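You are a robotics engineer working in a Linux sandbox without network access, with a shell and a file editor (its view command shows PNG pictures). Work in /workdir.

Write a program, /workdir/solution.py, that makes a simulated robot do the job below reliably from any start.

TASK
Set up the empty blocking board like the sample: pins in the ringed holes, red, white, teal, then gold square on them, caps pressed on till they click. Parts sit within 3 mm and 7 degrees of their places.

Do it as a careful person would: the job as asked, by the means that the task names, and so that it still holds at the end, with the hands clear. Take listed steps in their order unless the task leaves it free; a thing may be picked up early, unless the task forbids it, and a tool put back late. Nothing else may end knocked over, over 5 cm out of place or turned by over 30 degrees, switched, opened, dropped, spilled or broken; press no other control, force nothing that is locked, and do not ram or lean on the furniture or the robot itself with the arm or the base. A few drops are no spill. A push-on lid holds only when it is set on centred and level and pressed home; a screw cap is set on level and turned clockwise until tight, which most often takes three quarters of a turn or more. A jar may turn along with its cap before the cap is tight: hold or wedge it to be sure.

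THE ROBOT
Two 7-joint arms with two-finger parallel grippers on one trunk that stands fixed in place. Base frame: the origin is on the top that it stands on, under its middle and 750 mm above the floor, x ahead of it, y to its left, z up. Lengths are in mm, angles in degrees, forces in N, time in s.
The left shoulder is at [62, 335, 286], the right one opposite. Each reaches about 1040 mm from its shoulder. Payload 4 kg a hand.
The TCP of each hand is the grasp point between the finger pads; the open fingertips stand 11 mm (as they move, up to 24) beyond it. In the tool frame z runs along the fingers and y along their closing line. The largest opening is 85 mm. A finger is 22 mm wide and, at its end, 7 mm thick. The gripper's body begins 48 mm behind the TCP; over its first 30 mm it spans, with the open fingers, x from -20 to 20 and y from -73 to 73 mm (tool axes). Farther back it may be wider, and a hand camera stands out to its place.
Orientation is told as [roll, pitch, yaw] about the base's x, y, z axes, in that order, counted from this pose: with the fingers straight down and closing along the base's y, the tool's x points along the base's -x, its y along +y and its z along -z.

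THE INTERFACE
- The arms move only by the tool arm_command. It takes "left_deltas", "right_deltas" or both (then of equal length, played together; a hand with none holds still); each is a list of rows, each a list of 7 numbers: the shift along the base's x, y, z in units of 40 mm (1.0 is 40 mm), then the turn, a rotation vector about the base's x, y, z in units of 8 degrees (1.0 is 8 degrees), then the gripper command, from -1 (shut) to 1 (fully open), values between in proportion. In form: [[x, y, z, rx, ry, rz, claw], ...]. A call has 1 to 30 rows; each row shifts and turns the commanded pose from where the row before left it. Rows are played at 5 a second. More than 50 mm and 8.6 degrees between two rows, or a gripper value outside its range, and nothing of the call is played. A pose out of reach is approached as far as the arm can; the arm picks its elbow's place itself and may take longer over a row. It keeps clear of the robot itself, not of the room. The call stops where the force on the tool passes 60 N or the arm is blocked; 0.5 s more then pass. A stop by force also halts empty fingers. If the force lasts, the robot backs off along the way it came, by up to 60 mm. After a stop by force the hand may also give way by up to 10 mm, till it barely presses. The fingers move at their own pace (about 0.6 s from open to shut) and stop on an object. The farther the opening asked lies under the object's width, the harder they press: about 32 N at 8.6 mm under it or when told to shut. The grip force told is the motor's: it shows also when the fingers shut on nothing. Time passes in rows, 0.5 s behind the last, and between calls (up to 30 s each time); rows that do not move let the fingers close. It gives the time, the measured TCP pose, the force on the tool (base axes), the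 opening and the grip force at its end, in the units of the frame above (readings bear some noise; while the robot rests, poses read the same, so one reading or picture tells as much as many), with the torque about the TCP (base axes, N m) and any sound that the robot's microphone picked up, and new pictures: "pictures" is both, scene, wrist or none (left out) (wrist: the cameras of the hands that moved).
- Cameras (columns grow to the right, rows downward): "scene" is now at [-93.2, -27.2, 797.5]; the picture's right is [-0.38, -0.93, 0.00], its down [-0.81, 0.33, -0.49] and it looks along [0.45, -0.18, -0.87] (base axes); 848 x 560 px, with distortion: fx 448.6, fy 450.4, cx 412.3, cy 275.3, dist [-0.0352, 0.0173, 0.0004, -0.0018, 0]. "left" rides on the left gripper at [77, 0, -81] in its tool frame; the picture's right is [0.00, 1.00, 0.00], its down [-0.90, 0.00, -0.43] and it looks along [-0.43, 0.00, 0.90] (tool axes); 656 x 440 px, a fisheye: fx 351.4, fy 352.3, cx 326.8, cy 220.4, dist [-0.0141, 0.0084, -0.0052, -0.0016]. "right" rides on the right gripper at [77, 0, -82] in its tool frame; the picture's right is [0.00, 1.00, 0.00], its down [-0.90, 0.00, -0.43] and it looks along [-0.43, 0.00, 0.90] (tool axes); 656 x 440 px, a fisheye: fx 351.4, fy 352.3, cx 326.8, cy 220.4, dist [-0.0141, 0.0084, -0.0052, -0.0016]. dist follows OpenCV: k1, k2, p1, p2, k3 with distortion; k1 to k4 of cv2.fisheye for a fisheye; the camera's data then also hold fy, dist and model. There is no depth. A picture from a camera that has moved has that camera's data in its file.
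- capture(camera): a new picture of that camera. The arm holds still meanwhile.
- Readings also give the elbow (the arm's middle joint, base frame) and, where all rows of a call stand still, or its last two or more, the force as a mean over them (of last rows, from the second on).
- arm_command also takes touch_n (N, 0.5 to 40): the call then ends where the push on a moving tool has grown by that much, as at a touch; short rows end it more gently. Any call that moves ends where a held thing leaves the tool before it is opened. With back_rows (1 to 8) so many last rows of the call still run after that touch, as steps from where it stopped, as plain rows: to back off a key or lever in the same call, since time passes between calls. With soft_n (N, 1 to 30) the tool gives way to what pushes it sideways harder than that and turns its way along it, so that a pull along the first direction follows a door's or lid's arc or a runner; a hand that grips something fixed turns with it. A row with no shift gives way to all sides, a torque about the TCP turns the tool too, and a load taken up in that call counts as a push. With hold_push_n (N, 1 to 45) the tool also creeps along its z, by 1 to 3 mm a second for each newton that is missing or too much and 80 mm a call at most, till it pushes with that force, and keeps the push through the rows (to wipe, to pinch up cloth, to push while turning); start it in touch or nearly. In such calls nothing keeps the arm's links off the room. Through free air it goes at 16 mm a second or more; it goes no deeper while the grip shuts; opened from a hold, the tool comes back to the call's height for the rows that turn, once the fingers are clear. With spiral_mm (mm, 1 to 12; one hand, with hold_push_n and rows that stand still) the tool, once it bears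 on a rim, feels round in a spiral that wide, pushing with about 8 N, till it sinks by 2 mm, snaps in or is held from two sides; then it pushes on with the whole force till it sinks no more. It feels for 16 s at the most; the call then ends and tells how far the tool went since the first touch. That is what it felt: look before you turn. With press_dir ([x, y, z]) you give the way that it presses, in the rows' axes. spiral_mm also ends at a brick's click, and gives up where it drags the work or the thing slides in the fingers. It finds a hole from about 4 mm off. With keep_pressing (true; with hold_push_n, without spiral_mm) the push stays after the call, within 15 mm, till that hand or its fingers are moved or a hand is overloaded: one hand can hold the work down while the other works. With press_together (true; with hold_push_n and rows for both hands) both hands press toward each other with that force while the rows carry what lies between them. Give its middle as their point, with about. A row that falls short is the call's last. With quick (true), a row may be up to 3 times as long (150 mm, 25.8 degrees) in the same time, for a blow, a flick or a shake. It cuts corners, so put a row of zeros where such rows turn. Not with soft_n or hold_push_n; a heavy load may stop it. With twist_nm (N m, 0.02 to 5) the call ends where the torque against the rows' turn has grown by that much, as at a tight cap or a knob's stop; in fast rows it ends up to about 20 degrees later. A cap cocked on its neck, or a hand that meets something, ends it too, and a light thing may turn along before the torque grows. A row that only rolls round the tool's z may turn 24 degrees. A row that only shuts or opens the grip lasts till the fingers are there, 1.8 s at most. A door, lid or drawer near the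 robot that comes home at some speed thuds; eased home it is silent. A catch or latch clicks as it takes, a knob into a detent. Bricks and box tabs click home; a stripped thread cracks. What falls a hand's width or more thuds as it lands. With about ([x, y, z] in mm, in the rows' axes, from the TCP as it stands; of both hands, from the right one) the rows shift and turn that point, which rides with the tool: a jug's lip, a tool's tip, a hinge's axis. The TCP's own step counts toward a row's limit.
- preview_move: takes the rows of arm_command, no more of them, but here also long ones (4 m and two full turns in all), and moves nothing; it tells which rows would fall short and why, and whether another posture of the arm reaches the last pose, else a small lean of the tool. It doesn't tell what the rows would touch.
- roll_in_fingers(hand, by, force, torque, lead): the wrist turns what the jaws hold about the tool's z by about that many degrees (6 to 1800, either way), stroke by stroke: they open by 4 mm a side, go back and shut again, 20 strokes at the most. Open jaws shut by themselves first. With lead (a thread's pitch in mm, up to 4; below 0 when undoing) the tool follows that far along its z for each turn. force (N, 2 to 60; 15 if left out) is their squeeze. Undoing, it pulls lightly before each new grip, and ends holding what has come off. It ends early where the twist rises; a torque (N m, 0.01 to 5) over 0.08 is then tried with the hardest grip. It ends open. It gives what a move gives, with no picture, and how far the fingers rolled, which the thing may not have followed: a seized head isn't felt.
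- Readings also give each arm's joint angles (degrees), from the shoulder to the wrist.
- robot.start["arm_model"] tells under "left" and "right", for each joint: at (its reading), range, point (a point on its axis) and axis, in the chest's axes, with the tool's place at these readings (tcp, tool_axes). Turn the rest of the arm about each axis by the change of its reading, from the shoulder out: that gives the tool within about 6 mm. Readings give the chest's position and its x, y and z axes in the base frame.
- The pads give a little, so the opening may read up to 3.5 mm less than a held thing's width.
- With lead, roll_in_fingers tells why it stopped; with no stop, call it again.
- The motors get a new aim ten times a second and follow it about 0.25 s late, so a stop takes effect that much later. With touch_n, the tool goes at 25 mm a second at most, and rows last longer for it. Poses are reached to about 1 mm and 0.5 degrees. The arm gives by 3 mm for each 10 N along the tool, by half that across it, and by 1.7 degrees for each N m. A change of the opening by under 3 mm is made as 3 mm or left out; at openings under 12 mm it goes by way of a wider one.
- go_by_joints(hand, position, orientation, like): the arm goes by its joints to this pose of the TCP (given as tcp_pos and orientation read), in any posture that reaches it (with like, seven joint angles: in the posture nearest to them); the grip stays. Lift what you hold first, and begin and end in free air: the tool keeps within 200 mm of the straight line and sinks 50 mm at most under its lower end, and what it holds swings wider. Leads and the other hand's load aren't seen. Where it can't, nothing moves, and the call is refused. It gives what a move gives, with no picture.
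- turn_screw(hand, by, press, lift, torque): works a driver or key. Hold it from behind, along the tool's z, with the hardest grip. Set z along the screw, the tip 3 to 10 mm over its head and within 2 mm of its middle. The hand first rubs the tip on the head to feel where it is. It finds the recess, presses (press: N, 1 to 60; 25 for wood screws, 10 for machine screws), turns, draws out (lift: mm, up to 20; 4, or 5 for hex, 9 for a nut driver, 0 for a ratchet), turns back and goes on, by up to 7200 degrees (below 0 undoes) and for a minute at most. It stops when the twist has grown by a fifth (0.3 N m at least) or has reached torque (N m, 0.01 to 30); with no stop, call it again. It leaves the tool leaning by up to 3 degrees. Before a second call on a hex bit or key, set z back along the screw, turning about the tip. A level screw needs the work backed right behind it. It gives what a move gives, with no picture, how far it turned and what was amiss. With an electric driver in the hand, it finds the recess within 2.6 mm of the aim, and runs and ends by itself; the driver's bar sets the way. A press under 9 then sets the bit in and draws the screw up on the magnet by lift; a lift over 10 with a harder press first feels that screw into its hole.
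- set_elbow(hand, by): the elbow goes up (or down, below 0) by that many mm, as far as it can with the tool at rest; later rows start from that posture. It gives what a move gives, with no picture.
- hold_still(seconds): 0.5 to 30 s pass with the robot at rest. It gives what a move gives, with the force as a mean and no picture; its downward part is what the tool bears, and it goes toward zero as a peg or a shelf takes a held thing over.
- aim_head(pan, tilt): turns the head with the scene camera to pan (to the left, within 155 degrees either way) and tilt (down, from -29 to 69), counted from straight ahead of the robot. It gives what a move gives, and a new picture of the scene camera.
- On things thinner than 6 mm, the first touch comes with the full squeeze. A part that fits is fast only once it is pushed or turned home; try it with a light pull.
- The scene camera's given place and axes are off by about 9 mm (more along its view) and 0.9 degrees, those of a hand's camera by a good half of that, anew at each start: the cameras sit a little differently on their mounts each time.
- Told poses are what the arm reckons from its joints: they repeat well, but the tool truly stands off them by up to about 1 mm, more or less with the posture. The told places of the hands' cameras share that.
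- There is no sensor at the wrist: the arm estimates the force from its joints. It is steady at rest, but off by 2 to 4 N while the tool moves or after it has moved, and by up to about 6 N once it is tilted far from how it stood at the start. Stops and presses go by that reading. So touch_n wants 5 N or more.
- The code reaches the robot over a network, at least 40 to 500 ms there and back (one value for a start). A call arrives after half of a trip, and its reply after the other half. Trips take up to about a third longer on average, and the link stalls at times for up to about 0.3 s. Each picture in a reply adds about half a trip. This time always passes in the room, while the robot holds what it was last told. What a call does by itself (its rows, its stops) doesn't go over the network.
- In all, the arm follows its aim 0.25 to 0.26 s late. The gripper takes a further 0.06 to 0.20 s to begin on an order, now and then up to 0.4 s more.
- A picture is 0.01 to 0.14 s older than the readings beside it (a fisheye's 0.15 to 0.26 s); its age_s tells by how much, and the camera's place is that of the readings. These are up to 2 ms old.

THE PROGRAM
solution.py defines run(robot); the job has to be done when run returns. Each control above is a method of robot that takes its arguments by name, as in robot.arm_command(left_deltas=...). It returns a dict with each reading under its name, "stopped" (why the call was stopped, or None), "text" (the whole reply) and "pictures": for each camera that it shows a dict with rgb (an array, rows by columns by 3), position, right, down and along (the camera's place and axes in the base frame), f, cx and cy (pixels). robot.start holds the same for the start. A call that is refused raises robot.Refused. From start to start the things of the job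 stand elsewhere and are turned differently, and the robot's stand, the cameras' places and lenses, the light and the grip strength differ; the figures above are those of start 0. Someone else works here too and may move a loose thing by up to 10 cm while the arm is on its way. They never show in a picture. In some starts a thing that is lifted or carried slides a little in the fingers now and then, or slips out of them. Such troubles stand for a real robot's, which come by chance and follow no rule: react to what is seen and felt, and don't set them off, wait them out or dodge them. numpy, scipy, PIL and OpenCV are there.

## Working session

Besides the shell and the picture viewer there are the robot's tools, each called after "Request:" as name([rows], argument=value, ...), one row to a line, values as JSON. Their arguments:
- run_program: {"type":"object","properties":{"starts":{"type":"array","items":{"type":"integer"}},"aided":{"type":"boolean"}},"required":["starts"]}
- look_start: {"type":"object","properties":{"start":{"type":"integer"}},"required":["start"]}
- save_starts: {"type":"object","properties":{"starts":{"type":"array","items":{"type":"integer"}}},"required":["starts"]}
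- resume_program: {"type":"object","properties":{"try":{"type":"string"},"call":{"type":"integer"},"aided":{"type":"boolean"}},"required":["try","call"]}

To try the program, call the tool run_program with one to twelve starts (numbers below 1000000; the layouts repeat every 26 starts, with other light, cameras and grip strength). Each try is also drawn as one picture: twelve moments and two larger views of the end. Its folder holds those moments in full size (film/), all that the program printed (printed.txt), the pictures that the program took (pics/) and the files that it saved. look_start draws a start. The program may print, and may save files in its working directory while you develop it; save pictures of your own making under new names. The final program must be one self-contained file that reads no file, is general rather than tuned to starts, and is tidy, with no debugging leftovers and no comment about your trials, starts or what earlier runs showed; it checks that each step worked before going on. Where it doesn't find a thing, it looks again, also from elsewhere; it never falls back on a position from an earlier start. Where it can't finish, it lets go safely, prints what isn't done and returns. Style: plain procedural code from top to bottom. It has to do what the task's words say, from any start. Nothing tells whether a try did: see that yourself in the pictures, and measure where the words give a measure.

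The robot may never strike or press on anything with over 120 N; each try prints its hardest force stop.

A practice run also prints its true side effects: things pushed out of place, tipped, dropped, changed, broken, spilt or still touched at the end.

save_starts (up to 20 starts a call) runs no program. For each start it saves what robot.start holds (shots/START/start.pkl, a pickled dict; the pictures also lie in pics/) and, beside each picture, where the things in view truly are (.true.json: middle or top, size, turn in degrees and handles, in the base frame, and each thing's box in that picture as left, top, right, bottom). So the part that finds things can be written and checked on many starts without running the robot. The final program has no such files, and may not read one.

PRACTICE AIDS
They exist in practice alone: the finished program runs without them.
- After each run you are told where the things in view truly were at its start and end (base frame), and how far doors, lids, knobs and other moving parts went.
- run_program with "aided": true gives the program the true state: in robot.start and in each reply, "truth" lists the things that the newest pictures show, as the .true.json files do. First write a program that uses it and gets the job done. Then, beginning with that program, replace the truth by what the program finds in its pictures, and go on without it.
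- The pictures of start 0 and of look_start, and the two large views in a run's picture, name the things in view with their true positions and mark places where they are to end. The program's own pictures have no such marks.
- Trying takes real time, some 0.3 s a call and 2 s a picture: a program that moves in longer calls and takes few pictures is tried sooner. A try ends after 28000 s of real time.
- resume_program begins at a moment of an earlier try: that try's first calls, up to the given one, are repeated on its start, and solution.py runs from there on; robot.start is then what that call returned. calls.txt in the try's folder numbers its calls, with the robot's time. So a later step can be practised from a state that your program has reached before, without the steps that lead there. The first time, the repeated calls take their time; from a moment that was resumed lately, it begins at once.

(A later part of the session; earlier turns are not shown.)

```bash
cd /workdir && cat src/a_geom.py src/b_board.py
```

```text
"""Set up the blocking board: four pins, four granny squares, four caps."""
import cv2
import numpy as np
from scipy import ndimage
from scipy.optimize import least_squares
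from scipy.spatial.transform import Rotation

# Sizes of the parts, in mm.
BOARD_TOP, BOARD_HALF, PITCH, HOLE_R = 22.0, 55.0, 19.0, 3.2
GRID = np.array([(i, j) for i in range(-2, 3) for j in range(-2, 3)]) * PITCH
CORNERS = np.array([(1, 1), (-1, 1), (-1, -1), (1, -1)]) * PITCH

DOWN = np.diag([-1.0, 1.0, -1.0])
UP = np.array([0.0, 0.0, 1.0])
S = {}


# ---------------------------------------------------------------- geometry

def turn(vector):
    """Rotation matrix of a rotation vector in degrees."""
    return Rotation.from_rotvec(np.radians(vector)).as_matrix()


def turn_between(start, end):
    return np.degrees(Rotation.from_matrix(end @ start.T).as_rotvec())


def tool_axes(attitude):
    """Tool axes of (roll, pitch, yaw); a positive pitch raises the camera, a negative one lowers it."""
    return Rotation.from_euler('xyz', attitude, degrees=True).as_matrix() @ DOWN


def heading(yaw):
    return np.array([np.cos(np.radians(yaw)), np.sin(np.radians(yaw)), 0.0])


def bearing(vector):
    return np.degrees(np.arctan2(vector[1], vector[0]))


def wrap(angle, period=360.0):
    return (angle + period / 2) % period - period / 2


def unit(vector):
    return vector / np.linalg.norm(vector, axis=-1, keepdims=True)


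def placed(frame, local, up=0.0):
    """Base points of plane points in a level frame (x, y, z, yaw)."""
    local = np.asarray(local, float)
    return (np.asarray(frame[:3]) + local[..., :1] * heading(frame[3])
            + local[..., 1:2] * heading(frame[3] + 90) + up * UP)


def mesh(half_u, half_v, step):
    u, v = np.meshgrid(np.arange(-half_u, half_u + 1e-6, step), np.arange(-half_v, half_v + 1e-6, step))
    return np.stack([u, v], -1)


def circle(count):
    a = np.arange(count) * 2 * np.pi / count
    return np.stack([np.cos(a), np.sin(a)], -1)


# ----------------------------------------------------------------- cameras

def mounted(picture, fix):
    """The picture's camera, with the error of its mount (shift, turn) taken out."""
    axes = np.array([picture['right'], picture['down'], picture['along']], float)
    u, _, vt = np.linalg.svd(axes)
    axes = u @ vt
    return dict(picture, eye=picture['position'] + fix[:3] @ axes, axes=turn(fix[3:]) @ axes, told=picture)


def project(cam, points):
    q = (points - cam['eye']) @ cam['axes'].T
    k = cam['dist']
    if cam['model'] == 'fisheye':
        r = np.hypot(q[..., 0], q[..., 1]) + 1e-9
        t = np.minimum(np.arctan2(r, q[..., 2]), 1.45)
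        t2 = t * t
        s = t * (1 + t2 * (k[0] + t2 * (k[1] + t2 * (k[2] + t2 * k[3])))) / r
        x, y = q[..., 0] * s, q[..., 1] * s
    else:
        depth = np.maximum(q[..., 2], 1.0)
        a, b = q[..., 0] / depth, q[..., 1] / depth
        r2 = np.minimum(a * a + b * b, 2.0)
        s = 1 + r2 * (k[0] + r2 * (k[1] + r2 * k[4]))
        x = a * s + 2 * k[2] * a * b + k[3] * (r2 + 2 * a * a)
        y = b * s + k[2] * (r2 + 2 * b * b) + 2 * k[3] * a * b
    return np.stack([cam['f'] * x + cam['cx'], cam['fy'] * y + cam['cy']], -1)


def rays(cam, pixels):
    """Unit directions, in the base frame, of pixels."""
    pixels = np.asarray(pixels, float)
    matrix = np.array([[cam['f'], 0, cam['cx']], [0, cam['fy'], cam['cy']], [0, 0, 1.0]])
    undo = cv2.fisheye.undistortPoints if cam['model'] == 'fisheye' else cv2.undistortPoints
    flat = undo(pixels.reshape(-1, 1, 2), matrix, np.asarray(cam['dist'], float)).reshape(-1, 2)
    return unit(np.c_[flat, np.ones(len(flat))] @ cam['axes']).reshape(pixels.shape[:-1] + (3,))


def on_level(cam, pixels, z):
    d = rays(cam, pixels)
    return cam['eye'] + d * ((z - cam['eye'][2]) / np.minimum(d[..., 2:], -1e-3))


def sample(image, pixels):
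    """Image values at pixel positions; NaN outside the picture."""
    flat = pixels.reshape(-1, 2).astype(np.float32)
    count = len(flat)
    flat = np.vstack([flat, np.zeros((-count % 512, 2), np.float32)]).reshape(-1, 512, 2)
    values = cv2.remap(np.asarray(image, np.float32), flat, None, cv2.INTER_LINEAR,
                       borderMode=cv2.BORDER_CONSTANT, borderValue=(np.nan,) * 4)
    return values.reshape((-1,) + image.shape[2:])[:count].reshape(pixels.shape[:-1] + image.shape[2:])


def colours_at(cam, points):
    return sample(cam['rgb'], project(cam, points))


def disc_mean(image, outer, inner=-1.0):
    n = int(np.ceil(outer))
    r = np.linalg.norm(mesh(n, n, 1), axis=-1)
    kernel = ((r <= outer) & (r > inner)).astype(np.float32)
    return cv2.filter2D(image, -1, kernel / kernel.sum())


def peaks(score, least, apart):
    """Rows and columns of the local maxima above a level, the highest first."""
    top = (score >= ndimage.maximum_filter(score, apart)) & (score > least)
    rows, cols = np.nonzero(top)
    order = np.argsort(-score[rows, cols])
    return rows[order], cols[order]


def steepest(profiles, offsets):
    """Where along each profile (last axis) the value rises fastest, and how fast per mm."""
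    slope = np.nan_to_num(np.gradient(profiles, offsets, axis=-1))
    slope = np.maximum(ndimage.gaussian_filter1d(slope, 1.0, axis=-1), 0)
    best = slope.max(-1)
    near = np.abs(np.arange(len(offsets)) - slope.argmax(-1)[..., None]) <= 5
    weight = np.maximum(slope - 0.5 * best[..., None], 0) * near + 1e-9
    whole = np.isfinite(profiles).all(-1)
    return (weight * offsets).sum(-1) / weight.sum(-1), best * whole


# --------------------------------------------------------------- the board

def is_wood(rgb):
    r, g, b = np.moveaxis(np.nan_to_num(rgb), -1, 0)
    return (r > 70) & (g > 0.55 * r) & (g < 1.04 * r) & (b < 0.96 * g + 3) & (b > 0.2 * r)


def grid_guesses(cam, near, reach):
    """Frames of the hole grids seen within reach of a place, with their counts of holes."""
    step = 0.8
    spots = placed([near[0], near[1], BOARD_TOP, 0], mesh(reach + 50, reach + 50, step))
    red = np.nan_to_num(colours_at(cam, spots)[..., 0])
    around = cv2.GaussianBlur(red, (0, 0), 1.0)
    ring = np.full_like(red, 255)
    for du, dv in circle(8) * 7.6 / step:
        ring = np.minimum(ring, ndimage.shift(around, (round(dv), round(du)), order=0))
    score = (ring - disc_mean(red, 2.4 / step)) / (ring + 25)
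    rows, cols = peaks(score, 0.14, 11)
    holes = spots[rows, cols, :2][:120] @ [1, 1j]
    lattice = GRID @ [1, 1j] / PITCH
    found = []
    gaps = holes[None] - holes[:, None]
    for i, j in zip(*np.nonzero((np.abs(np.abs(gaps) - PITCH) < 2.6) & (gaps.real > 0))):
        origin, pace = holes[i], gaps[i, j]
        for span in (2.6, 6.0):
            index = (holes - origin) / pace
            cell = np.round(index)
            good = (np.abs(index - cell) < 0.16) & (np.abs(cell) < span)
            origin, pace = np.linalg.lstsq(np.c_[np.ones(good.sum()), cell[good]], holes[good], rcond=None)[0]
            if abs(abs(pace) - PITCH) > 2.6:
                break
        else:
            offset = cell[good][None] - lattice[:, None]
            counts = (np.maximum(abs(offset.real), abs(offset.imag)) < 2.5).sum(1)
            for k in np.nonzero(counts >= max(counts.max(), 5))[0]:
                centre = origin + pace * lattice[k]
                frame = np.array([centre.real, centre.imag, BOARD_TOP, np.degrees(np.angle(pace))])
                frame[:3] = cam['eye'] + (frame[:3] - cam['eye']) * PITCH / abs(pace)
                wood = is_wood(colours_at(cam, placed(frame, mesh(48, 48, 12)))).mean()
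                found.append((counts[k] + 4 * wood, frame))
    found.sort(key=lambda item: -item[0])
    kept = []
    for count, frame in found:
        if all(np.linalg.norm(frame[:2] - other[:2]) > 90 for _, other in kept):
            kept.append((count, frame))
    return kept


def hole_centres(cam, frame, which):
    """Pixels of those holes of the grid whose round edge shows, and their indices."""
    spokes, radii = circle(24), np.arange(1.4, 5.2, 0.15)
    local = GRID[which, None, None] + spokes[:, None] * radii[:, None]
    profiles = sample(cam['rgb'][..., 0], project(cam, placed(frame, local)))
    radius, strength = steepest(profiles, radii)
    kept, centres = [], []
    for k, r, s, profile in zip(which, radius, strength, np.nan_to_num(profiles)):
        use = (s > 0.12 * profile[:, -1].max() + 3) & (profile[:, -1] > 0.55 * profile[:, -1].max())
        design = np.c_[spokes, np.ones(len(spokes))]
        for slack in (0.8, 0.45, 0.3):
            if use.sum() < 18:
                break
            fit = np.linalg.lstsq(design[use], r[use], rcond=None)[0]
            use &= np.abs(design @ fit - r) < slack
        else:
            if use.sum() >= 18 and abs(fit[2] - HOLE_R) < 0.7:
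                kept.append(k)
                centres.append(GRID[k] + fit[:2])
    return np.array(kept, int), project(cam, placed(frame, np.reshape(centres, (-1, 2))))


def fit_board(cam, frame, which=np.arange(25)):
    """The board's frame refined on its holes, with the holes used; None if too few agree."""
    for _ in range(3):
        kept, pixels = hole_centres(cam, frame, which)
        if len(kept) < 4:
            return None
        level = frame[2]
        fit = least_squares(lambda f: np.r_[(project(cam, placed(f, GRID[kept])) - pixels).ravel(),
                                            0.03 * (f[2] - level)], frame, loss='soft_l1', f_scale=0.5)
        frame = fit.x
    good = np.linalg.norm(fit.fun[:-1].reshape(-1, 2), axis=1) < 1.8
    if good.sum() < 4 or np.ptp(GRID[kept[good]], axis=0).min() == 0:
        return None
    return frame, kept[good], pixels[good]


def solve_mount(views):
    """The error of the hand camera's mount, from views (picture, frame, holes, pixels) of the board.

    Each view may be off a little by itself, as the arm is. Also gives the board's frame and the worst view's offset."""
    def misfit(x):
        own = x[10:].reshape(-1, 6)
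        out = [x[:3] / 8, x[3:6] / 0.6, [(x[8] - BOARD_TOP) / 0.5], (own / np.repeat([0.5, 0.1], 3)).ravel()]
        for (picture, frame, kept, pixels), extra in zip(views, own):
            board = np.r_[x[6:9], frame[3] + wrap(x[9] - frame[3], 90)]
            out.append((project(mounted(picture, x[:6] + extra), placed(board, GRID[kept])) - pixels).ravel() / 0.25)
        return np.concatenate(out)
    x = least_squares(misfit, np.r_[np.zeros(6), views[0][1], np.zeros(6 * len(views))]).x
    return x[:6], x[6:10], np.linalg.norm(x[10:].reshape(-1, 6)[:, :3], axis=1).max()
```

```bash
cd /workdir && cat src/m_motion.py src/n_look.py
```

```text
# ------------------------------------------------------------------ motion

SHOULDER, WRIST = np.array([62.0, -335.0, 286.0]), 310.0
EYE, SIGHT = np.array([77.0, 0.0, -82.0]), np.array([-0.43, 0.0, 0.9])
TALLEST = 80.0
HANG = {None: 25.0, 'pin': 68.0, 'square': 32.0, 'cap': 28.0}    # how far hand and load reach under the TCP


class Missed(Exception):
    """A step did not come out as it should."""


def stance(yaw, pitch=0.0, roll=0.0):
    """An attitude, with its yaw inside the span that the wrist turns through."""
    return np.array([roll, pitch, (yaw - 10.0) % 360 + 10.0])


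def azimuth(place):
    return bearing(place[:2] - SHOULDER[:2])


def strain(place, attitude):
    """How far the wrist is turned from the middle of its span, 1 at its ends."""
    return abs(attitude[2] - azimuth(place) - 180) / 180


def within_reach(place, attitude):
    return 265 < np.linalg.norm(place - WRIST * tool_axes(attitude)[:, 2] - SHOULDER) < 724


def heard(reply):
    """Keep a reply's readings."""
    roll, pitch, yaw = reply['right_orientation']
    meant = S['aim'][1][2]
    S['at'] = np.array(reply['right_tcp_pos'], float)
    S['attitude'] = np.array([roll, pitch, meant + wrap(yaw - meant)])
    S['axes'] = tool_axes(S['attitude'])
    S['force'] = np.array(reply['right_force'], float)
    S['width'] = reply['right_gripper_width']
    S['sounds'] += reply.get('heard') or ''
    return reply


def forget_aim():
    S['aim'] = (S['at'], S['attitude'])


def rows_between(start, end, claw, pace, spin):
    shift, swing = end[0] - start[0], end[1] - start[1]
    span = np.hypot(swing[1], abs(swing[0]) + abs(swing[2]))
    count = int(max(np.ceil(np.linalg.norm(shift) / pace), np.ceil(span / spin)))
    axes = [tool_axes(start[1] + swing * k / max(count, 1)) for k in range(count + 1)]
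    return [[*map(float, shift / count / 40), *map(float, turn_between(a, b) / 8), claw]
            for a, b in zip(axes, axes[1:])]


def rows_through(poses, pace, spin):
    return [row for a, b in zip(poses, poses[1:]) for row in rows_between(a, b, S['claw'], pace, spin)]


def still(count):
    return [[0.0] * 6 + [S['claw']]] * count


def play(rows, **options):
    """Play rows on the working arm; gives why it stopped, or None."""
    for first in range(0, len(rows), 30):
        reply = heard(S['robot'].arm_command(right_deltas=rows[first:first + 30], **options))
        if reply['stopped']:
            forget_aim()
            return reply['stopped']
    return None


def arrived(place, attitude):
    return np.linalg.norm(S['at'] - place) < 6 and np.abs(S['attitude'] - attitude).max() < 3


def path(poses, pace=40.0, rest=0):
    """Go through poses (place, attitude), pace mm a row at most, then rest for some rows."""
    place, attitude = poses[-1]
    for stops in (poses, poses[-1:]):
        if play(rows_through([S['aim']] + stops, pace, 8.2) + still(rest)):
            raise Missed('the arm was stopped on its way')
        if arrived(place, attitude):
            settled = 0.4 * (rest >= 2)
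            S['aim'] = (place + settled * (S['at'] - place), attitude + settled * (S['attitude'] - attitude))
            return
        forget_aim()
        if np.linalg.norm(S['at'] - place) > 30 or np.linalg.norm(S['force']) > 9:
            break
    raise Missed('the arm fell short')


def move(place, attitude=None, **options):
    path([(np.array(place, float), S['aim'][1] if attitude is None else attitude)], **options)


def feel(place, force, pace):
    """Go straight toward a place; True if the tool met something on the way."""
    start, attitude = S['aim']
    end = S['aim'] = (np.array(place, float), attitude)
    stopped = play(rows_through([(start, attitude), end], pace, 8.2), touch_n=force)
    if stopped and 'as much as was asked' in stopped:
        way = unit(end[0] - start)
        S['aim'] = (start + way * ((S['at'] - start) @ way), attitude)
    return stopped is not None


def feel_round(span, force):
    """Search in a spiral for the way down, and push along it."""
    play(still(3), spiral_mm=span, hold_push_n=force, press_dir=[0.0, 0.0, -1.0])
    forget_aim()


def clear_height():
    """The TCP's height at which the hand and its load pass over everything."""
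    return TALLEST + 10 + HANG[S['held']]


def rise(pace=20.0):
    place = S['aim'][0]
    if place[2] < clear_height():
        move([place[0], place[1], clear_height()], pace=pace)


def route(start, end):
    """Poses that lead up, across and down to a pose, as low as the arm's reach allows."""
    for extra in (0, 40, 80, 140, 0):
        a, b = [(np.r_[place[:2], max(place[2], clear_height() + extra)], attitude) for place, attitude in (start, end)]
        if all(within_reach(a[0] + t * (b[0] - a[0]), a[1] + t * (b[1] - a[1])) for t in np.linspace(0, 1, 15)):
            break
    return [a, b, end]


def travel(place, attitude, rest=3):
    path(route(S['aim'], (place, attitude)), rest=rest)


def reachable(poses):
    """Whether the arm can go on to these poses, one after the other."""
    stops = [S['aim']]
    for pose in poses:
        stops += route(stops[-1], pose)
    pace, spin = 150.0, 30.0
    while len(rows_through(stops, pace, spin)) > 30:
        pace, spin = 1.3 * pace, 1.3 * spin
    reply = S['robot'].preview_move(right_deltas=rows_through(stops, pace, spin))
    return 'would fall short' not in reply['text']


def alike(a, b):
    return np.linalg.norm(a[0] - b[0]) < 8 and np.abs(a[1] - b[1]).max() < 7


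def best_plan(plans):
    """The poses of the cheapest of some plans (cost, poses) that the arm can follow and that has not failed before."""
    plans = sorted(plans, key=lambda plan: plan[0] + 4 * sum(alike(plan[1][0], pose) for pose in S['failed']))
    usable = (poses for _, poses in plans if all(within_reach(*pose) for pose in poses))
    for _, poses in zip(range(14), usable):
        if reachable(poses):
            return poses
    raise Missed('no way was found to reach the place')


def close_in(pose, what):
    """Lower the open fingers round a thing."""
    if feel(pose[0], 8, 6) and S['at'][2] > pose[0][2] + 2:
        S['failed'].append(pose)
        raise Missed(f'the fingers met something beside the {what}')


def take_posture():
    """Bring the working arm, by its joints, over the table with its elbow up and its wrist in mid span."""
    heard(S['robot'].go_by_joints(hand='right', position=[460.0, -230.0, 280.0], orientation=[0.0, 0.0, 150.0],
                                  like=[15.0, 25.0, 0.0, 90.0, 0.0, 65.0, -45.0]))
    S['attitude'] = stance(S['attitude'][2], S['attitude'][1], S['attitude'][0])
    forget_aim()


def set_opening(opening):
    """The opening that the fingers take along with the next rows."""
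    S['claw'] = float(np.clip(opening / 42.5 - 1, -1, 1))


def grip(opening):
    set_opening(opening)
    play(still(1))


def tip_reach(opening):
    """How far the fingertips stand beyond the TCP."""
    return np.sqrt(57.5 ** 2 - (opening / 2 - 5.7) ** 2) - 33.0


def hold_point(attitude, width, opening, depth):
    """Where in the tool's frame a thing's middle lies if the fingertips reach depth mm below it."""
    up = tool_axes(attitude)[2]
    point = np.array([-11 * np.clip(up[0] / 0.707, -1, 1), 0, tip_reach(width)])
    lowest = tip_reach(width) * up[2] - 11 * abs(up[0]) - (opening / 2 + 7) * abs(up[1])
    way = up * [1, 0, 1]
    return point + way * (lowest + depth - point @ up) / (way @ up)


def holding_at(middle, attitude, point):
    """The pose that has a point of the tool's frame at a place."""
    return np.asarray(middle[:3], float) - tool_axes(attitude) @ point, attitude


def raised(pose, by):
    return pose[0] + by * UP, pose[1]


# ------------------------------------------------------------ looking round

LOOKOUTS = ((440, -190, 120), (510, 0, 240), (290, -350, 130), (620, -220, 160), (300, -60, 200))


def look():
    """A picture of the hand camera, with its mount's error taken out."""
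    return mounted(dict(S['robot'].capture(camera='right')['pictures']['right'], opening=S['width']), S['fix'])


def viewpoint(target, attitude, height):
    """The pose at a height from which the hand camera has the target in the middle of its picture."""
    eye, sight = np.array([EYE, SIGHT]) @ tool_axes(attitude).T
    return np.asarray(target[:3], float) - eye + sight * (height + eye[2] - target[2]) / sight[2], attitude


def look_at(target, yaw, pitch=15.0, height=0.0):
    """A picture of a place, from as near to this attitude and height as is safe and within reach."""
    views = []
    for swing in range(-180, 180, 15):
        for tilt in (0, -15, 15, -30):
            for extra in (0, 50, 110):
                pose = viewpoint(target, stance(yaw + swing, pitch + tilt), max(height, clear_height()) + extra)
                if strain(*pose) < 0.85:
                    views.append((abs(swing) / 30 + abs(tilt) / 8 + extra / 15, [pose]))
    travel(*best_plan(views)[0])
    return look()


def lookouts(near=None, recall=False):
    """Pictures from high up, with the places they show: first of a given place, then of all the table.

    With recall, those taken before come first."""
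    yield from S['overviews'][-2:] if recall else []
    first = [] if near is None else [(near[0], near[1], azimuth(near) + 180)]
    for x, y, yaw in first + list(LOOKOUTS):
        spot = np.array([x, y, 0.0])
        S['overviews'].append((look_at(spot, yaw, 20.0, 280.0), spot))
        yield S['overviews'][-1]


def apart(a, b):
    return np.linalg.norm(np.asarray(a)[..., :2] - np.asarray(b)[..., :2], axis=-1)


def seen_over(cam, point, frame, z):
    """How far from a frame's middle the line of sight to a point passes at height z."""
    if frame is None:
        return np.inf
    return apart(cam['eye'] + (point[:3] - cam['eye']) * (z - cam['eye'][2]) / (point[2] - cam['eye'][2]), frame)


def note_sample(cam):
    """The sample is known by its caps, which stand in a square."""
    tops = np.array([on_level(cam, blob[0], CAP_SEATED) for blob in cap_blobs(cam)]).reshape(-1, 3)
    gaps = apart(tops[:, None], tops[None])
    for row in gaps:
        sides = tops[np.abs(row - 2 * PITCH) < 5]
        if S['sample'] is None and len(sides) == 2 and abs(apart(*sides) - 2.83 * PITCH) < 7:
            S['sample'] = sides.mean(0)


def board_in(cam):
    """The holes of the board that a picture shows, if it stands where it stood; its frame is refined on them."""
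    fit = fit_board(cam, S['board'])
    if fit is None or len(fit[1]) < 6 or apart(fit[0], S['board']) > 3 or abs(fit[0][3] - S['board'][3]) > 2.5:
        return None
    for way in np.round(circle(4)):
        beyond = np.r_[placed(fit[0], way * PITCH), fit[0][3]]
        if len(hole_centres(cam, beyond, np.nonzero(GRID @ way > PITCH)[0])[0]) >= 2:
            return None
    S['board'] = fit[0]
    return fit[1]


def find_board():
    """Find the board to be set up: at first the one with all its holes open, later the one near its old place."""
    known = S['board']
    for cam, spot in lookouts(known):
        note_sample(cam)
        for count, frame in grid_guesses(cam, spot, 230):
            if known is None and count < 22 or known is not None and apart(frame, known) > 160:
                continue
            frame[:3] = cam['eye'] + (frame[:3] - cam['eye']) * (BOARD_TOP - cam['eye'][2]) / (frame[2] - cam['eye'][2])
            if seen_over(cam, frame, S['sample'], BOARD_TOP) < 70:
                continue
            close = look_at(frame, S['aim'][1][2], 15.0)
            for _, guess in grid_guesses(close, frame, 30)[:1]:
                fit = fit_board(close, guess)
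                if fit is not None and np.ptp(GRID[fit[1]], axis=0).min() == 4 * PITCH:
                    S['board'] = fit[0]
                    if known is not None:
                        S['board'][3] = known[3] + wrap(fit[0][3] - known[3], 90)
                    return
    raise Missed('the board was not found')


def calibrate():
    """Find the error of the hand camera's mount from views of the empty board."""
    find_board()
    views, side = [], azimuth(S['board'])
    for yaw, pitch, height, aside in ((180, 5, 110, 85), (245, 25, 105, 0), (240, -12, 180, 0), (180, 20, 210, 0),
                                      (180, 5, 110, -85), (110, 38, 105, 0), (110, -15, 105, 0)):
        travel(*viewpoint(S['board'][:3] + aside * heading(side + 90), stance(side + yaw, pitch), height))
        cam = look()
        for _, guess in grid_guesses(cam, S['board'], 20)[:1]:
            fit = fit_board(cam, guess)
            if fit is not None and len(fit[1]) >= 12:
                views.append((cam['told'], *fit))
    if len(views) < 5:
        raise Missed('the board did not show in enough views')
    fix, board, worst = solve_mount(views)
    print('calibration', fix, board, worst, len(views))
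    if worst > 2.0:
        raise Missed('the views of the board disagree')
    S.update(fix=fix, board=board, overviews=[(mounted(cam['told'], fix), spot) for cam, spot in S['overviews']])


def find_rack():
    """Refine the rack's frame on a picture from straight above."""
    known = S['rack']
    for frame in rack_candidates(known):
        for _ in range(2):
            cam = look_at(frame, frame[3] % 180 + 90, 24.0)
            score, guess = rack_guess(cam, frame, 100)
            if score < 0.6:
                break
            aimed, (frame, share) = frame, fit_block(cam, guess, RACK_HALF)
            print('rack', score, frame, share)
            if share > 0.5 and apart(frame, aimed) < 15:
                if known is not None:
                    frame[3] = known[3] + wrap(frame[3] - known[3], 180)
                S['rack'] = frame
                return
    raise Missed('the rack was not found')


def rack_candidates(known):
    if known is not None:
        yield known
    for cam, spot in lookouts(known, known is None):
        score, frame = rack_guess(cam, spot, 230)
        if score > 0.6:
            yield frame
```

```bash
cd /workdir && cat src/c_rack.py src/d_square.py src/e_cap.py
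```

```text
# ---------------------------------------------------------------- the rack

RACK_TOP, RACK_HALF = 20.0, np.array([90.0, 25.0])
SLOTS = np.array([(-67.5, 0), (-22.5, 0), (22.5, 0), (67.5, 0)])


def best_rectangle(mask, spots, half, yaws, band=8.0):
    """The frame whose rectangle the mask fills best and least spills out of, with that score."""
    step = np.linalg.norm(spots[0, 1] - spots[0, 0])
    size = np.ceil((np.linalg.norm(half) + 1.5 * band) / step) * step
    plane = mesh(size, size, step)
    best = (-1.0, None)
    for yaw in yaws:
        beyond = (np.abs(plane @ np.array([heading(yaw)[:2], heading(yaw + 90)[:2]]).T) - half).max(-1)
        inside, outside = beyond < 0, (beyond > 0.25 * band) & (beyond < 1.25 * band)
        kernel = inside / inside.sum() - outside / outside.sum()
        score = cv2.filter2D(mask.astype(np.float32), -1, kernel.astype(np.float32), borderType=cv2.BORDER_CONSTANT)
        at = np.unravel_index(score.argmax(), score.shape)
        if score[at] > best[0]:
            best = (float(score[at]), np.r_[spots[at], yaw])
    return best


def fit_block(cam, frame, half):
    """The frame of a light block on the dark table, seen from above and refined on its outline; the share of that seen."""
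    frame = np.array(frame, float)
    for reach, loss in ((12.0, 'soft_l1'), (6.0, 'soft_l1'), (2.5, 'cauchy')):
        offsets = np.linspace(-reach, reach, 41)
        edges = []
        for k in range(4):
            normal = np.round(circle(4)[k])
            depth, length = half[k % 2], half[1 - k % 2]
            along = np.arange(-length + 4, length - 3, 3.0)[:, None] * [-normal[1], normal[0]]
            red = colours_at(cam, placed(frame, along[:, None] + normal * (depth - offsets)[:, None]))[..., 0]
            shift, strength = steepest(np.minimum(red, 200), offsets)
            points = placed(frame, along + normal * (depth - shift)[:, None])
            edges += [(point[0], point[1], k, depth) for point in points[strength > 10]]
        if len(edges) < 20:
            return frame, 0.0
        edges = np.array(edges)

        def misfit(x):
            a = np.radians(x[2] + 90 * edges[:, 2])
            out = (edges[:, 0] - x[0]) * np.cos(a) + (edges[:, 1] - x[1]) * np.sin(a) - edges[:, 3]
            return np.r_[out - x[3] - x[4] * edges[:, 3] / half[0], 2 * x[3:], 0.02 * (x[:2] - frame[:2])]
        fit = least_squares(misfit, [frame[0], frame[1], frame[3], 0.0, 0.0], loss=loss, f_scale=0.25 * reach)
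        frame[[0, 1, 3]] = fit.x[:3]
    good = np.abs(fit.fun[:-4]) < 0.7
    return frame, min(good[edges[:, 2] == k].sum() * 3.0 / (2 * half[1 - k % 2] - 7) for k in range(4))


def rack_guess(cam, near, reach):
    spots = placed([near[0], near[1], RACK_TOP, 0], mesh(reach + 100, reach + 100, 2.5))
    rgb = colours_at(cam, spots)
    return best_rectangle(is_wood(rgb) | (np.nan_to_num(rgb).min(-1) > 215), spots, RACK_HALF,
                          np.arange(0, 180, 4), 12.0)


# ------------------------------------------------------------- the squares

COLOURS = ('red', 'white', 'teal', 'gold')
SQUARE_HALF, SQUARE_THICK, STAND_TOP = 28.0, 6.0, 16.0
STITCH = 5.3    # height of the stitches' pattern over a square's underside


def square_pattern(local):
    """How much of the second yarn (ring and flower) lies at these points, and where the pattern counts."""
    a = np.abs(local)
    ring = np.linalg.norm(np.maximum(a - 10.5, 0), axis=-1) + np.minimum(a.max(-1) - 10.5, 0) - 3.3
    inside = np.minimum(np.abs(ring) - 2.4, np.linalg.norm(local, axis=-1) - 5.6)
    counts = (a.max(-1) < 25.5) & (np.linalg.norm(a - PITCH, axis=-1) > 5.5)
    return np.clip(0.5 - inside / 2.4, 0, 1), counts


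def yarn_name(rgb):
    r, g, b = rgb + 1
    if r > 1.55 * g:
        return 'red'
    if min(g, b) > 1.2 * r:
        return 'teal'
    return 'gold' if b < 0.66 * g else 'white'


def square_guesses(cam, near, reach, z):
    """Frames of the squares' patterns at height z within reach of a place."""
    step = 1.4
    spots = placed([near[0], near[1], z, 0], mesh(reach + 30, reach + 30, step))
    rgb = cv2.GaussianBlur(np.nan_to_num(colours_at(cam, spots)), (0, 0), 0.8)
    power = (rgb ** 2).sum(-1)
    plane = mesh(25 * step, 25 * step, step)
    yaws, scores = np.arange(0, 90, 6.0), []
    for yaw in yaws:
        pattern, counts = square_pattern(plane @ np.array([heading(yaw)[:2], heading(yaw + 90)[:2]]).T)
        mean = (counts / counts.sum()).astype(np.float32)
        wave = (pattern - pattern[counts].mean()) / pattern[counts].std() * mean
        spread = cv2.filter2D(power, -1, mean) - (cv2.filter2D(rgb, -1, mean) ** 2).sum(-1)
        scores.append((cv2.filter2D(rgb, -1, wave.astype(np.float32)) ** 2).sum(-1) / (spread + 300))
    scores = np.array(scores)
    rows, cols = peaks(scores.max(0), 0.25, 35)
    return [np.r_[spots[r, c], yaws[scores[:, r, c].argmax()]] for r, c in zip(rows[:8], cols[:8])]


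def pattern_misfit(image, cam, points, pattern):
    """What is left of the picture's colours at the points once the two yarns are fitted, and the main yarn."""
    seen = sample(image, project(cam, points))
    known = np.isfinite(seen).all(-1)
    if known.mean() < 0.6:
        return np.full(seen.size, seen.size ** -0.5), np.zeros(3)
    design = np.c_[np.ones(len(pattern)), pattern]
    yarns = np.linalg.lstsq(design[known], seen[known], rcond=None)[0]
    rest = np.nan_to_num(seen - design @ yarns)
    return rest.ravel() / np.sqrt((seen[known].var(0).sum() + 30) * known.sum()), yarns[0]


def fit_pattern(cam, points_of, start, steps):
    """Fit a square's pose; points_of(x, local) places its pattern. Gives x, the fit's quality and the colour."""
    local = mesh(25, 25, 1.0).reshape(-1, 2)
    pattern, counts = square_pattern(local)
    local, pattern = local[counts], pattern[counts]
    x = np.array(start, float)
    scale = cam['f'] / np.linalg.norm(points_of(x, local).mean(0) - cam['eye'])
    for blur in (1.8, 0.7):
        image = cv2.GaussianBlur(cam['rgb'].astype(np.float32), (0, 0), blur * scale)
        for _ in range(12):
            def misfit(y):
                return pattern_misfit(image, cam, points_of(y, local), pattern)[0]
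            slopes = np.array([misfit(x + d) - misfit(x - d) for d in np.diag(steps)]).T / 2
            change = np.clip(np.linalg.lstsq(slopes, -misfit(x), rcond=1e-4)[0], -5, 5)
            x += change * steps
            if np.abs(change).max() < 0.05:
                break
    rest, yarn = pattern_misfit(image, cam, points_of(x, local), pattern)
    return x, 1 - rest @ rest, yarn_name(yarn)


def fit_square(cam, frame, free_height=False):
    """A level square's frame (z at its pattern), the fit's quality and its colour."""
    if free_height:
        return fit_pattern(cam, placed, frame, np.array([0.3, 0.3, 0.6, 0.8]))
    x, quality, name = fit_pattern(cam, lambda y, local: placed(np.insert(y, 2, frame[2]), local),
                                   np.delete(frame, 2), np.array([0.3, 0.3, 0.8]))
    return np.insert(x, 2, frame[2]), quality, name


# ---------------------------------------------------------------- the caps

CAP_R, CAP_HALF, CAP_SEATED = 7.0, 8.5, 69.5
CAP_RIMS = ((-8.5, 7.0), (5.0, 7.0), (8.5, 4.5))    # (place along the axis, radius), open end first


def pinkness(rgb):
    """Above zero where the colour is that of a cap."""
    r, g, b = np.moveaxis(np.asarray(rgb, np.float32), -1, 0)
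    return np.minimum.reduce([(r - g) - 0.12 * r - 10, 1.5 * (b - g) - 0.06 * r - 6, 2 * (b - 0.47 * r)])


def cap_blobs(cam):
    """Middle pixel, area and convex outline of each pink patch."""
    mask = (pinkness(cv2.GaussianBlur(cam['rgb'], (0, 0), 0.7)) > 0).astype(np.uint8)
    mask = cv2.morphologyEx(mask, cv2.MORPH_CLOSE, np.ones((3, 3), np.uint8))
    blobs = []
    for contour in cv2.findContours(mask, cv2.RETR_EXTERNAL, cv2.CHAIN_APPROX_NONE)[0]:
        hull = cv2.convexHull(contour)
        m = cv2.moments(hull)
        if m['m00'] >= 6:
            blobs.append((np.array([m['m10'], m['m01']]) / m['m00'], m['m00'], hull[:, 0].astype(float)))
    return blobs


def cap_points(centre, axis):
    side = unit(np.cross(axis, [0.36, 0.48, 0.8] if abs(axis[2]) < 0.6 else [1.0, 0, 0]))
    ring = circle(40) @ np.array([side, np.cross(axis, side)])
    return np.vstack([centre + along * axis + radius * ring for along, radius in CAP_RIMS])


def cap_outline(cam, centre):
    """The convex outline, in pixels, of the cap that is seen about a place, gloss and shade included."""
    scale = cam['f'] / np.linalg.norm(centre - cam['eye'])
    plane = mesh(16, 16, 0.2)
    pixels = project(cam, centre) + plane * scale
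    rgb = cv2.GaussianBlur(np.nan_to_num(sample(cam['rgb'], pixels)), (0, 0), 1.0)
    r, g, b = np.moveaxis(rgb, -1, 0) + 1
    distance = np.linalg.norm(plane, axis=-1)
    mask = (r > 1.12 * g + 16) & (b > 0.96 * g) & (b > 0.36 * r)
    mask &= r - g > 0.42 * ndimage.maximum_filter(r - g, 11)
    light = (g > 140) & (distance > 13)
    blueness = np.percentile((b / g)[light], 80) + 0.07 if light.sum() > 600 else 0.88
    mask |= (g > 140) & (b > max(blueness, 0.88) * g)
    mask = cv2.morphologyEx((mask & (distance < 13)).astype(np.uint8), cv2.MORPH_OPEN, np.ones((5, 5), np.uint8))
    count, labels = cv2.connectedComponents(mask)
    votes = np.bincount(labels[distance < 8], minlength=count + 1)[1:]
    if votes.max() < 600:
        return None
    return cv2.convexHull(pixels[labels == 1 + votes.argmax()].astype(np.float32))[:, 0]


def fit_cap(cams, outlines, pose_of, starts):
    """Fits of a cap to its outlines, the best first; pose_of(x) gives its middle and axis. Each is x and a misfit in mm."""
    directions = circle(48)
    seen = [(outline @ directions.T).max(0) for outline in outlines]
    scales = [cam['f'] / np.linalg.norm(pose_of(starts[0])[0] - cam['eye']) for cam in cams]

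    def misfit(x):
        points = cap_points(*pose_of(x[:-1]))
        return np.concatenate([((project(cam, points) @ directions.T).max(0) - extent) / scale + x[-1]
                               for cam, extent, scale in zip(cams, seen, scales)] + [1.5 * x[-1:]])
    fits = [least_squares(misfit, np.r_[start, 0.0], max_nfev=20) for start in starts]
    return sorted([(fit.x, np.sqrt(np.mean(fit.fun ** 2))) for fit in fits], key=lambda fit: fit[1])


def crossing(cams, pixels):
    """The point nearest to the lines of sight through these pixels."""
    across = [np.eye(3) - np.outer(*[rays(cam, pixel)] * 2) for cam, pixel in zip(cams, pixels)]
    return np.linalg.solve(sum(across), sum(a @ cam['eye'] for a, cam in zip(across, cams)))


def measure_cap(cams, near):
    """The middle of a lying cap and the way its closed end points; None if the pictures don't show one there."""
    outlines = [cap_outline(cam, near) for cam in cams]
    if any(outline is None for outline in outlines):
        return None
    z = min((CAP_R, RACK_TOP + CAP_R), key=lambda level: abs(level - near[2]))
    z = z if abs(z - near[2]) < 5 else near[2]
    fits = fit_cap(cams, outlines, lambda x: (np.r_[x[:2], z], heading(x[2])),
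                   [np.r_[near[:2], yaw] for yaw in range(0, 360, 60)])
    x, misfit = fits[0]
    print('cap', near, x, [round(float(f[1]), 2) for f in fits])
    return (np.r_[x[:2], z], x[2]) if misfit < 0.9 else None
```

```bash
cd /workdir && cat src/p_pins.py src/q_squares.py src/r_caps.py src/s_run.py
```

```text
# ------------------------------------------------------------ setting pins

PIN_LENGTH, PIN_IN_RACK, PIN_FOOT = 64.0, 4.0, 6.0
PIN_TOP = PIN_FOOT + PIN_LENGTH
RINGED = [int(np.argmin(apart(GRID, corner))) for corner in CORNERS]


def still_held():
    """Whether the jaws still hold what they took."""
    least, most = {'pin': (3.5, 9.0), 'square': (50.0, 62.0), 'cap': (11.0, 19.0), None: (1, 0)}[S['held']]
    if not least < S['width'] < most:
        S['held'] = None
    return S['held'] is not None


def check_held():
    thing = S['held']
    if not still_held():
        S['lost'] = S['at']
        raise Missed(f'the {thing} is not in the hand')


def take_pin():
    set_opening(30)
    find_rack()
    slot = S['slots'][0]
    foot = np.r_[placed(S['rack'], SLOTS[slot])[:2], PIN_IN_RACK]
    pose = foot + 66 * UP, stance(S['rack'][3] % 180 + 90)
    travel(*raised(pose, 28))
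    close_in(pose, 'pin')
    grip(0)
    S.update(held='pin', point=(foot - S['at']) @ S['axes'], slots=S['slots'][1:] + [slot])
    if not still_held():
        grip(30)
        raise Missed('there was no pin in that place of the rack')
    S['slots'].remove(slot)
    move(pose[0] + 24 * UP, pace=8)


def set_pin():
    if not still_held():
        take_pin()
    attitude = S['aim'][1].round() * [0, 0, 1]
    for _ in range(3):
        travel(*holding_at(np.r_[S['board'][:2] + 25 * heading(attitude[2])[:2], PIN_TOP + 12], attitude, S['point']))
        cam = look()
        check_held()
        holes = board_in(cam)
        if holes is not None:
            break
        find_board()
    free = [hole for hole in S['ringed'] if holes is not None and hole in holes]
    if not free:
        raise Missed('no open ringed hole was seen')
    hole = max(free, key=lambda k: placed(S['board'], GRID[k]) @ heading(attitude[2]))
    mouth = holding_at(placed(S['board'], GRID[hole]), attitude, S['point'])
    path([raised(mouth, PIN_TOP + 12 - BOARD_TOP), raised(mouth, 6)], pace=20, rest=3)
    touched = feel(mouth[0] - 22 * UP, 6, 2.5)
    if touched and mouth[0][2] - S['at'][2] < 11:
        feel_round(5, 9)
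    depth = mouth[0][2] - S['at'][2]
    check_held()
    if not touched or depth < 11:
        raise Missed('the pin did not go into its hole')
    grip(20)
    S['held'] = None
    S['ringed'].remove(hole)
    rise()


# ---------------------------------------------------------- laying squares

def stack_height(level):
    """The height of the underside of the square at this level of the stack."""
    return BOARD_TOP + level * SQUARE_THICK


def square_candidates(colour):
    if colour in S['squares']:
        yield S['squares'][colour]
    for cam, spot in lookouts(S['squares'].get(colour), colour not in S['squares']):
        found = []
        for guess in square_guesses(cam, spot, 230, STAND_TOP + STITCH):
            if min(seen_over(cam, guess, frame, stack_height(3)) for frame in (S['sample'], S['board'])) > 40:
                frame, quality, name = fit_square(cam, guess)
                if quality > 0.35:
                    S['squares'][name] = frame
                    found += [frame] * (name == colour)
        yield from found


def find_square(colour):
    """The frame of a loose square, at the height of its underside."""
    for guess in square_candidates(colour):
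        cam = look_at(guess, S['aim'][1][2], 20.0)
        frame, quality, name = fit_square(cam, guess, True)
        if quality > 0.55 and name == colour and frame[2] < stack_height(2):
            for floor in (0.0, STAND_TOP):
                if abs(frame[2] - STITCH - floor) < 4:
                    frame = fit_square(cam, np.r_[frame[:2], floor + STITCH, frame[3]])[0]
            S['squares'][colour] = frame
            return frame - [0, 0, STITCH, 0]
    raise Missed(f'the {colour} square was not found')


def board_view(attitude, point):
    """The pose from which the camera sees the board past a held square."""
    place, _ = holding_at(np.r_[S['board'][:2], PIN_TOP + 16], attitude, point)
    return place + (45 + attitude[1]) * heading(attitude[2]), attitude


def take_square(colour, level):
    set_opening(68)
    square = find_square(colour)
    plans = []
    for pitch in (20, 10, 28, 36, 44, 0):
        for k in range(4):
            attitude = stance(square[3] + 90 * k, pitch)
            point = hold_point(attitude, 2 * SQUARE_HALF, 68, 2.0) + 3 * tool_axes(attitude)[2] * -1
            pick = holding_at(square, attitude, point)
            for j in range(4):
                over = stance(S['board'][3] + 90 * j, pitch)
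                end = holding_at(np.r_[S['board'][:2], stack_height(level)], over, point)
                cost = abs(pitch - 20) / 10 + 3 * strain(*pick) ** 2 + 5 * strain(*end) ** 2 + abs(over[2] - attitude[2]) / 120
                plans.append((cost, [pick, board_view(over, point), end]))
    pick, _, end = best_plan(plans)
    travel(*raised(pick, 22))
    frame, quality, name = fit_square(look(), square + [0, 0, STITCH, 0])
    if quality < 0.35 or name != colour or apart(frame, square) > 4:
        raise Missed(f'the {colour} square no longer lies there')
    close_in(pick, 'square')
    grip(0)
    S.update(held='square', point=(square[:3] - S['at']) @ S['axes'], over=end[1])
    check_held()
    move(pick[0] + 20 * UP, pace=10)


def lay_square(level):
    colour = COLOURS[level]
    if not still_held():
        take_square(colour, level)
    for _ in range(3):
        attitude = stance(S['over'][2] + wrap(S['board'][3] - S['over'][2], 90), S['over'][1])
        travel(*board_view(attitude, S['point']))
        cam = look()
        check_held()
        if board_in(cam) is not None:
            break
        find_board()
    else:
        raise Missed('the board does not show past the square')
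    middle = S['at'] + S['axes'] @ S['point']
    seen, quality, _ = fit_square(cam, np.r_[middle + STITCH * UP, S['attitude'][2]], True)
    print('in hand', seen - np.r_[middle + STITCH * UP, S['attitude'][2]], quality)
    attitude = stance(attitude[2] + wrap(S['board'][3] - attitude[2], 90), attitude[1])
    end = holding_at(np.r_[S['board'][:2], stack_height(level)], attitude, S['point'])
    above = PIN_TOP - stack_height(level)
    path([raised(end, above + 16), raised(end, above + 5)], pace=25, rest=3)
    touched = feel(end[0] + (above - 8) * UP, 6, 2.5) or feel(end[0] - 8 * UP, 6, 5)
    left = S['at'][2] - end[0][2]
    check_held()
    if not touched or left > above - 12:
        raise Missed(f'the {colour} square did not go over the pins')
    grip(66)
    S['held'] = None
    rise()


# ------------------------------------------------------------ fitting caps

CAP_GRIP, CAP_OPEN = 10.0, 23.0


def hand_points():
    """Points on the outside of the nearly shut hand and its camera, in the tool's frame."""
    points = []
    for z in np.arange(20, -100, -8.0):
        wide, thick = np.interp(-z, [-24, 27, 70], [21, 45, 67]), np.interp(-z, [0, 30, 70, 90], [12, 22, 24, 45])
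        points += [(x, side * wide, z) for x in (-thick, 0, thick) for side in (-1, 1)]
        points += [(side * thick, y * wide, z) for y in (-0.5, 0.5) for side in (-1, 1) if z < 0]
    points += [EYE + [x, y, z] for x in (-22, 0, 22) for y in (-30, -10, 10, 30) for z in (-20, 20)]
    return np.array(points)


def is_table(rgb):
    return (rgb.max(-1) < 125) & (np.ptp(rgb, axis=-1) < 0.2 * rgb.max(-1) + 7)


def crowding(poses):
    """For each pose, how many points of the hand lie where no picture has shown free air."""
    points = np.array([place + hand_points() @ tool_axes(attitude).T for place, attitude in poses])
    taken = points[..., 2] < TALLEST + 4
    known = np.zeros_like(taken)
    for cam in [cam for cam, _ in S['overviews'][-3:]] + S['views'][-3:]:
        pixels = project(cam, points)
        rgb = sample(cam['rgb'], pixels)
        own = (pixels[..., 1] > 255) & (np.abs(pixels[..., 0] - cam['cx']) < 1.2 * pixels[..., 1] + 2 * cam['opening'] - 260)
        shown = np.isfinite(rgb[..., 0]) & ~own
        known |= shown
        taken &= ~(shown & (is_table(np.nan_to_num(rgb)) | (pinkness(np.nan_to_num(rgb)) > 0)))
    for frame, half in ((S['rack'], RACK_HALF), (S['board'], np.array([BOARD_HALF] * 2))):
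        over = within(frame, points, half + 12)
        taken = np.where(over, within(frame, points, half) & (points[..., 2] < frame[2]), taken & known)
    taken |= within(S['board'], points, np.array([31.0, 31.0])) & (points[..., 2] < TALLEST + 2)
    return taken.sum(-1)


def within(frame, points, half):
    local = (points - frame[:3]) @ np.array([heading(frame[3]), heading(frame[3] + 90)]).T
    return (np.abs(local) < half).all(-1)


def pin_tops():
    return placed(S['board'], CORNERS, PIN_TOP - BOARD_TOP)


def loose_caps(cam):
    """Where a picture shows caps that are not on a pin."""
    spots = []
    for pixel, area, _ in cap_blobs(cam):
        spot = on_level(cam, pixel, CAP_R)
        size = area * (np.linalg.norm(spot - cam['eye']) / cam['f']) ** 2
        if (70 < size < 650 and 150 < apart(spot, SHOULDER) < 830
                and seen_over(cam, spot, S['sample'], CAP_SEATED) > 48
                and seen_over(cam, spot, pin_tops(), CAP_SEATED).min() > 10):
            spots.append(spot)
    return spots


def cap_candidates():
    yield from list(S['caps'])
    for cam, _ in lookouts(S['lost']):
        S['caps'] = sorted(loose_caps(cam), key=lambda spot: apart(spot, S['rack']))
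        yield from list(S['caps'])


def forget_cap(spot):
    S['caps'] = [other for other in S['caps'] if apart(other, spot) > 12]


def find_cap():
    """The middle of a loose cap and the way its closed end points."""
    for guess in cap_candidates():
        forget_cap(guess)
        yaw = azimuth(guess) + 180 + np.clip(S['aim'][1][2] - azimuth(guess) - 180, -70, 70)
        cams, pixels = [], []
        for pitch in (28.0, 0.0):
            cam = look_at(guess, yaw, pitch)
            spots = [spot for spot in loose_caps(cam) if seen_over(cam, spot, guess, guess[2]) < 25]
            if not spots:
                break
            spot = min(spots, key=lambda spot: seen_over(cam, spot, guess, guess[2]))
            cams.append(cam)
            pixels.append(project(cam, spot))
            guess, yaw = on_level(cam, pixels[-1], guess[2]), S['aim'][1][2]
        else:
            S['views'] += cams
            cap = measure_cap(cams, crossing(cams, pixels))
            if cap is not None:
                S['caps'].insert(0, cap[0])
                return cap
    raise Missed('no loose cap was found')


def pink_at(cam, middle):
    """Whether a picture shows a cap's colour round a point."""
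    patch = sample(cam['rgb'], project(cam, middle) + mesh(4, 4, 1) * cam['f'] / np.linalg.norm(middle - cam['eye']))
    return (pinkness(np.nan_to_num(patch)) > 0).mean() > 0.4


def regrasp_pose(middle, yaw):
    """The pose that takes a lying cap slantwise from behind its closed end, so that a quarter turn stands it up."""
    attitude = stance(yaw + 180, -45)
    return holding_at(middle, attitude, hold_point(attitude, 2 * CAP_R, CAP_OPEN, 6.0))


def grasp_cap(pose, middle):
    travel(*raised(pose, 20))
    if not pink_at(look(), middle):
        raise Missed('the cap no longer lies there')
    close_in(pose, 'cap')
    grip(CAP_GRIP)
    S.update(held='cap', point=(middle - S['at']) @ S['axes'], slantwise=pose[1][1] < -40)
    check_held()
    forget_cap(middle)
    move(pose[0] + 16 * UP, pace=8)


def lay_on_rack(middle, yaw):
    """Move a cap onto the rack, turned so that it can be taken slantwise. Gives its new place."""
    rest = np.r_[S['rack'][:2], RACK_TOP + CAP_R]
    ways = azimuth(rest) + np.array([-110, -125, -95, -140, 110, 125, 95, 140])
    poses = [regrasp_pose(rest, way) for way in ways]
    costs = crowding(poses) + 0.1 * np.arange(len(ways)) + [100 * (not within_reach(*pose)) for pose in poses]
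    way = ways[np.argmin(costs)]
    plans = []
    for flip in (0, 180):
        for pitch in (0, 10, -10, 20, -20, 30, -30):
            for roll in (0, 5, -5, 10, -10):
                attitude = stance(yaw + flip, pitch, roll)
                point = hold_point(attitude, 2 * CAP_R, CAP_OPEN, 5.7)
                pick = holding_at(middle - heading(yaw), attitude, point)
                end = holding_at(rest - heading(way), stance(way + flip, pitch), point)
                plans.append((abs(pitch) / 12 + abs(roll) / 4 + 3 * strain(*pick) ** 4, [pick, raised(pick, 95), end]))
    crowded = crowding([plan[1][0] for plan in plans])
    pick, _, end = best_plan([(cost + count, poses) for (cost, poses), count in zip(plans, crowded)])
    S['over'] = end[1]
    grasp_cap(pick, middle)
    return put_on_rack()


def put_on_rack():
    """Lay the held cap on a free part of the rack. Gives its place."""
    for _ in range(3):
        rests = placed(S['rack'], [(0, 0), (-45, 0), (45, 0)], CAP_R)
        travel(*raised(holding_at(rests[0], S['over'], S['point']), 70))
        cam = look()
        check_held()
        score, frame = rack_guess(cam, S['rack'], 60)
        print('rack score', score, frame - S['rack'])
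        free = [rest for rest in rests if not any(pink_at(cam, rest + way * 8) for way in np.c_[circle(4), np.zeros(4)])]
        if score > 0.4 and apart(frame, S['rack']) < 10 and free:
            end = holding_at(free[0], S['over'], S['point'])
            path([raised(end, 30), raised(end, 8)], pace=25)
            feel(end[0] - 2 * UP, 5, 2.5)
            grip(CAP_OPEN)
            S['held'] = None
            S['caps'].insert(0, free[0])
            move(S['aim'][0] + 22 * UP, pace=11)
            return free[0]
        find_rack()
    raise Missed('there is no place on the rack for the cap')


def take_cap():
    """Get a cap into the hand, slantwise."""
    if S['held']:
        middle = put_on_rack()
    else:
        set_opening(CAP_OPEN)
        middle = lay_on_rack(*find_cap())
    for _ in range(3):
        pose = viewpoint(middle, stance(azimuth(middle) + 70, 15), 62.0)
        path([raised(pose, 8), pose], rest=3)
        cam = look()
        S['views'].append(cam)
        cap = measure_cap([cam], middle)
        if cap is None:
            raise Missed('the cap did not stay on the rack')
        pose = regrasp_pose(*cap)
        if within_reach(*pose) and strain(*pose) < 0.85 and crowding([pose])[0] < 2:
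            grasp_cap(pose, cap[0])
            return
        middle = lay_on_rack(*cap)
    raise Missed('the cap does not lie the right way')


def fit_cap_on_pin(corner):
    if not (still_held() and S['slantwise']):
        take_cap()
    for _ in range(3):
        attitude = stance(azimuth(S['board']) + 100, 45)
        place, _ = holding_at(np.r_[S['board'][:2], PIN_TOP + 28], attitude, S['point'])
        travel(place + 40 * heading(attitude[2]), attitude)
        cam = look()
        check_held()
        if board_in(cam) is not None:
            break
        find_board()
    else:
        raise Missed('the board does not show past the cap')
    middle = S['at'] + S['axes'] @ S['point']
    outline = cap_outline(cam, middle)
    if outline is not None:
        fit = fit_cap([cam], [outline], lambda x: (np.r_[x[:2], middle[2]], UP), [middle[:2]])
        print('in hand', fit[0][0][:2] - middle[:2], fit[0][0][2:], fit[0][1])
    end = holding_at(np.r_[pin_tops()[corner][:2], CAP_SEATED], attitude, S['point'])
    path([raised(end, 28), raised(end, 13)], pace=20, rest=3)
    S['sounds'] = ''
    touched = feel(end[0] - 5 * UP, 6, 1.5)
    left = S['at'][2] - end[0][2]
    print('left', left, touched, S['sounds'])
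    check_held()
    if not touched or left > 4:
        raise Missed('the cap did not go onto its pin')
    S['clicked'][corner] = 'snap' in S['sounds']
    grip(CAP_OPEN)
    S['held'] = None
    rise()


def press_cap(corner):
    """Press a cap home with the shut fingertips."""
    set_opening(0)
    top = np.r_[pin_tops()[corner][:2], CAP_SEATED + CAP_HALF + tip_reach(0)]
    travel(top + 8 * UP, stance(azimuth(top) + 120), rest=1)
    for force in (10, 20, 32):
        S['sounds'] = ''
        touched = feel(top - (6 + 0.4 * force) * UP, force, 1.2)
        S['clicked'][corner] |= 'snap' in S['sounds']
        print('press', force, touched, S['at'][2] - top[2], S['sounds'])
        if S['clicked'][corner] or not touched:
            break
    rise()
    if not S['clicked'][corner]:
        raise Missed('a cap did not click')


# ----------------------------------------------------------------- the job

def park_other_arm(robot):
    place, attitude = np.array(robot.start['left_tcp_pos'], float), np.array(robot.start['left_orientation'], float)
    swing = -bearing(place - SHOULDER * [1, -1, 1])
    end = np.array([420.0, 335.0, 340.0]), attitude + [0, 0, swing]
    robot.arm_command(left_deltas=rows_between((place, attitude), end, 1.0, 40.0, 8.0))


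def get_clear():
    """Lift the hand over everything, whatever state it is in."""
    for _ in range(3):
        try:
            return rise()
        except Missed:
            forget_aim()
    take_posture()


def persist(step, *details):
    """Do a step, and again after each miss."""
    for left in range(5, -1, -1):
        try:
            return step(*details)
        except Missed as miss:
            if not left:
                raise
            print(f'Trying again: {miss}.')
            get_clear()


def run(robot):
    S.update(robot=robot, fix=np.zeros(6), claw=1.0, aim=(np.zeros(3), np.zeros(3)), sounds='', held=None, lost=None,
             board=None, rack=None, sample=None, views=[], overviews=[], slots=[0, 1, 2, 3], ringed=list(RINGED), squares={},
             caps=[], failed=[], clicked=[False] * 4)
    note_sample(mounted(robot.start['pictures']['scene'], S['fix']))
    park_other_arm(robot)
    take_posture()
    persist(calibrate)
    for _ in range(4):
        persist(set_pin)
    for level in range(4):
        persist(lay_square, level)
    for corner in range(4):
        persist(fit_cap_on_pin, corner)
    for corner in range(4):
        persist(press_cap, corner)
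    look_at(S['board'], S['aim'][1][2], 20.0, 160.0)
```

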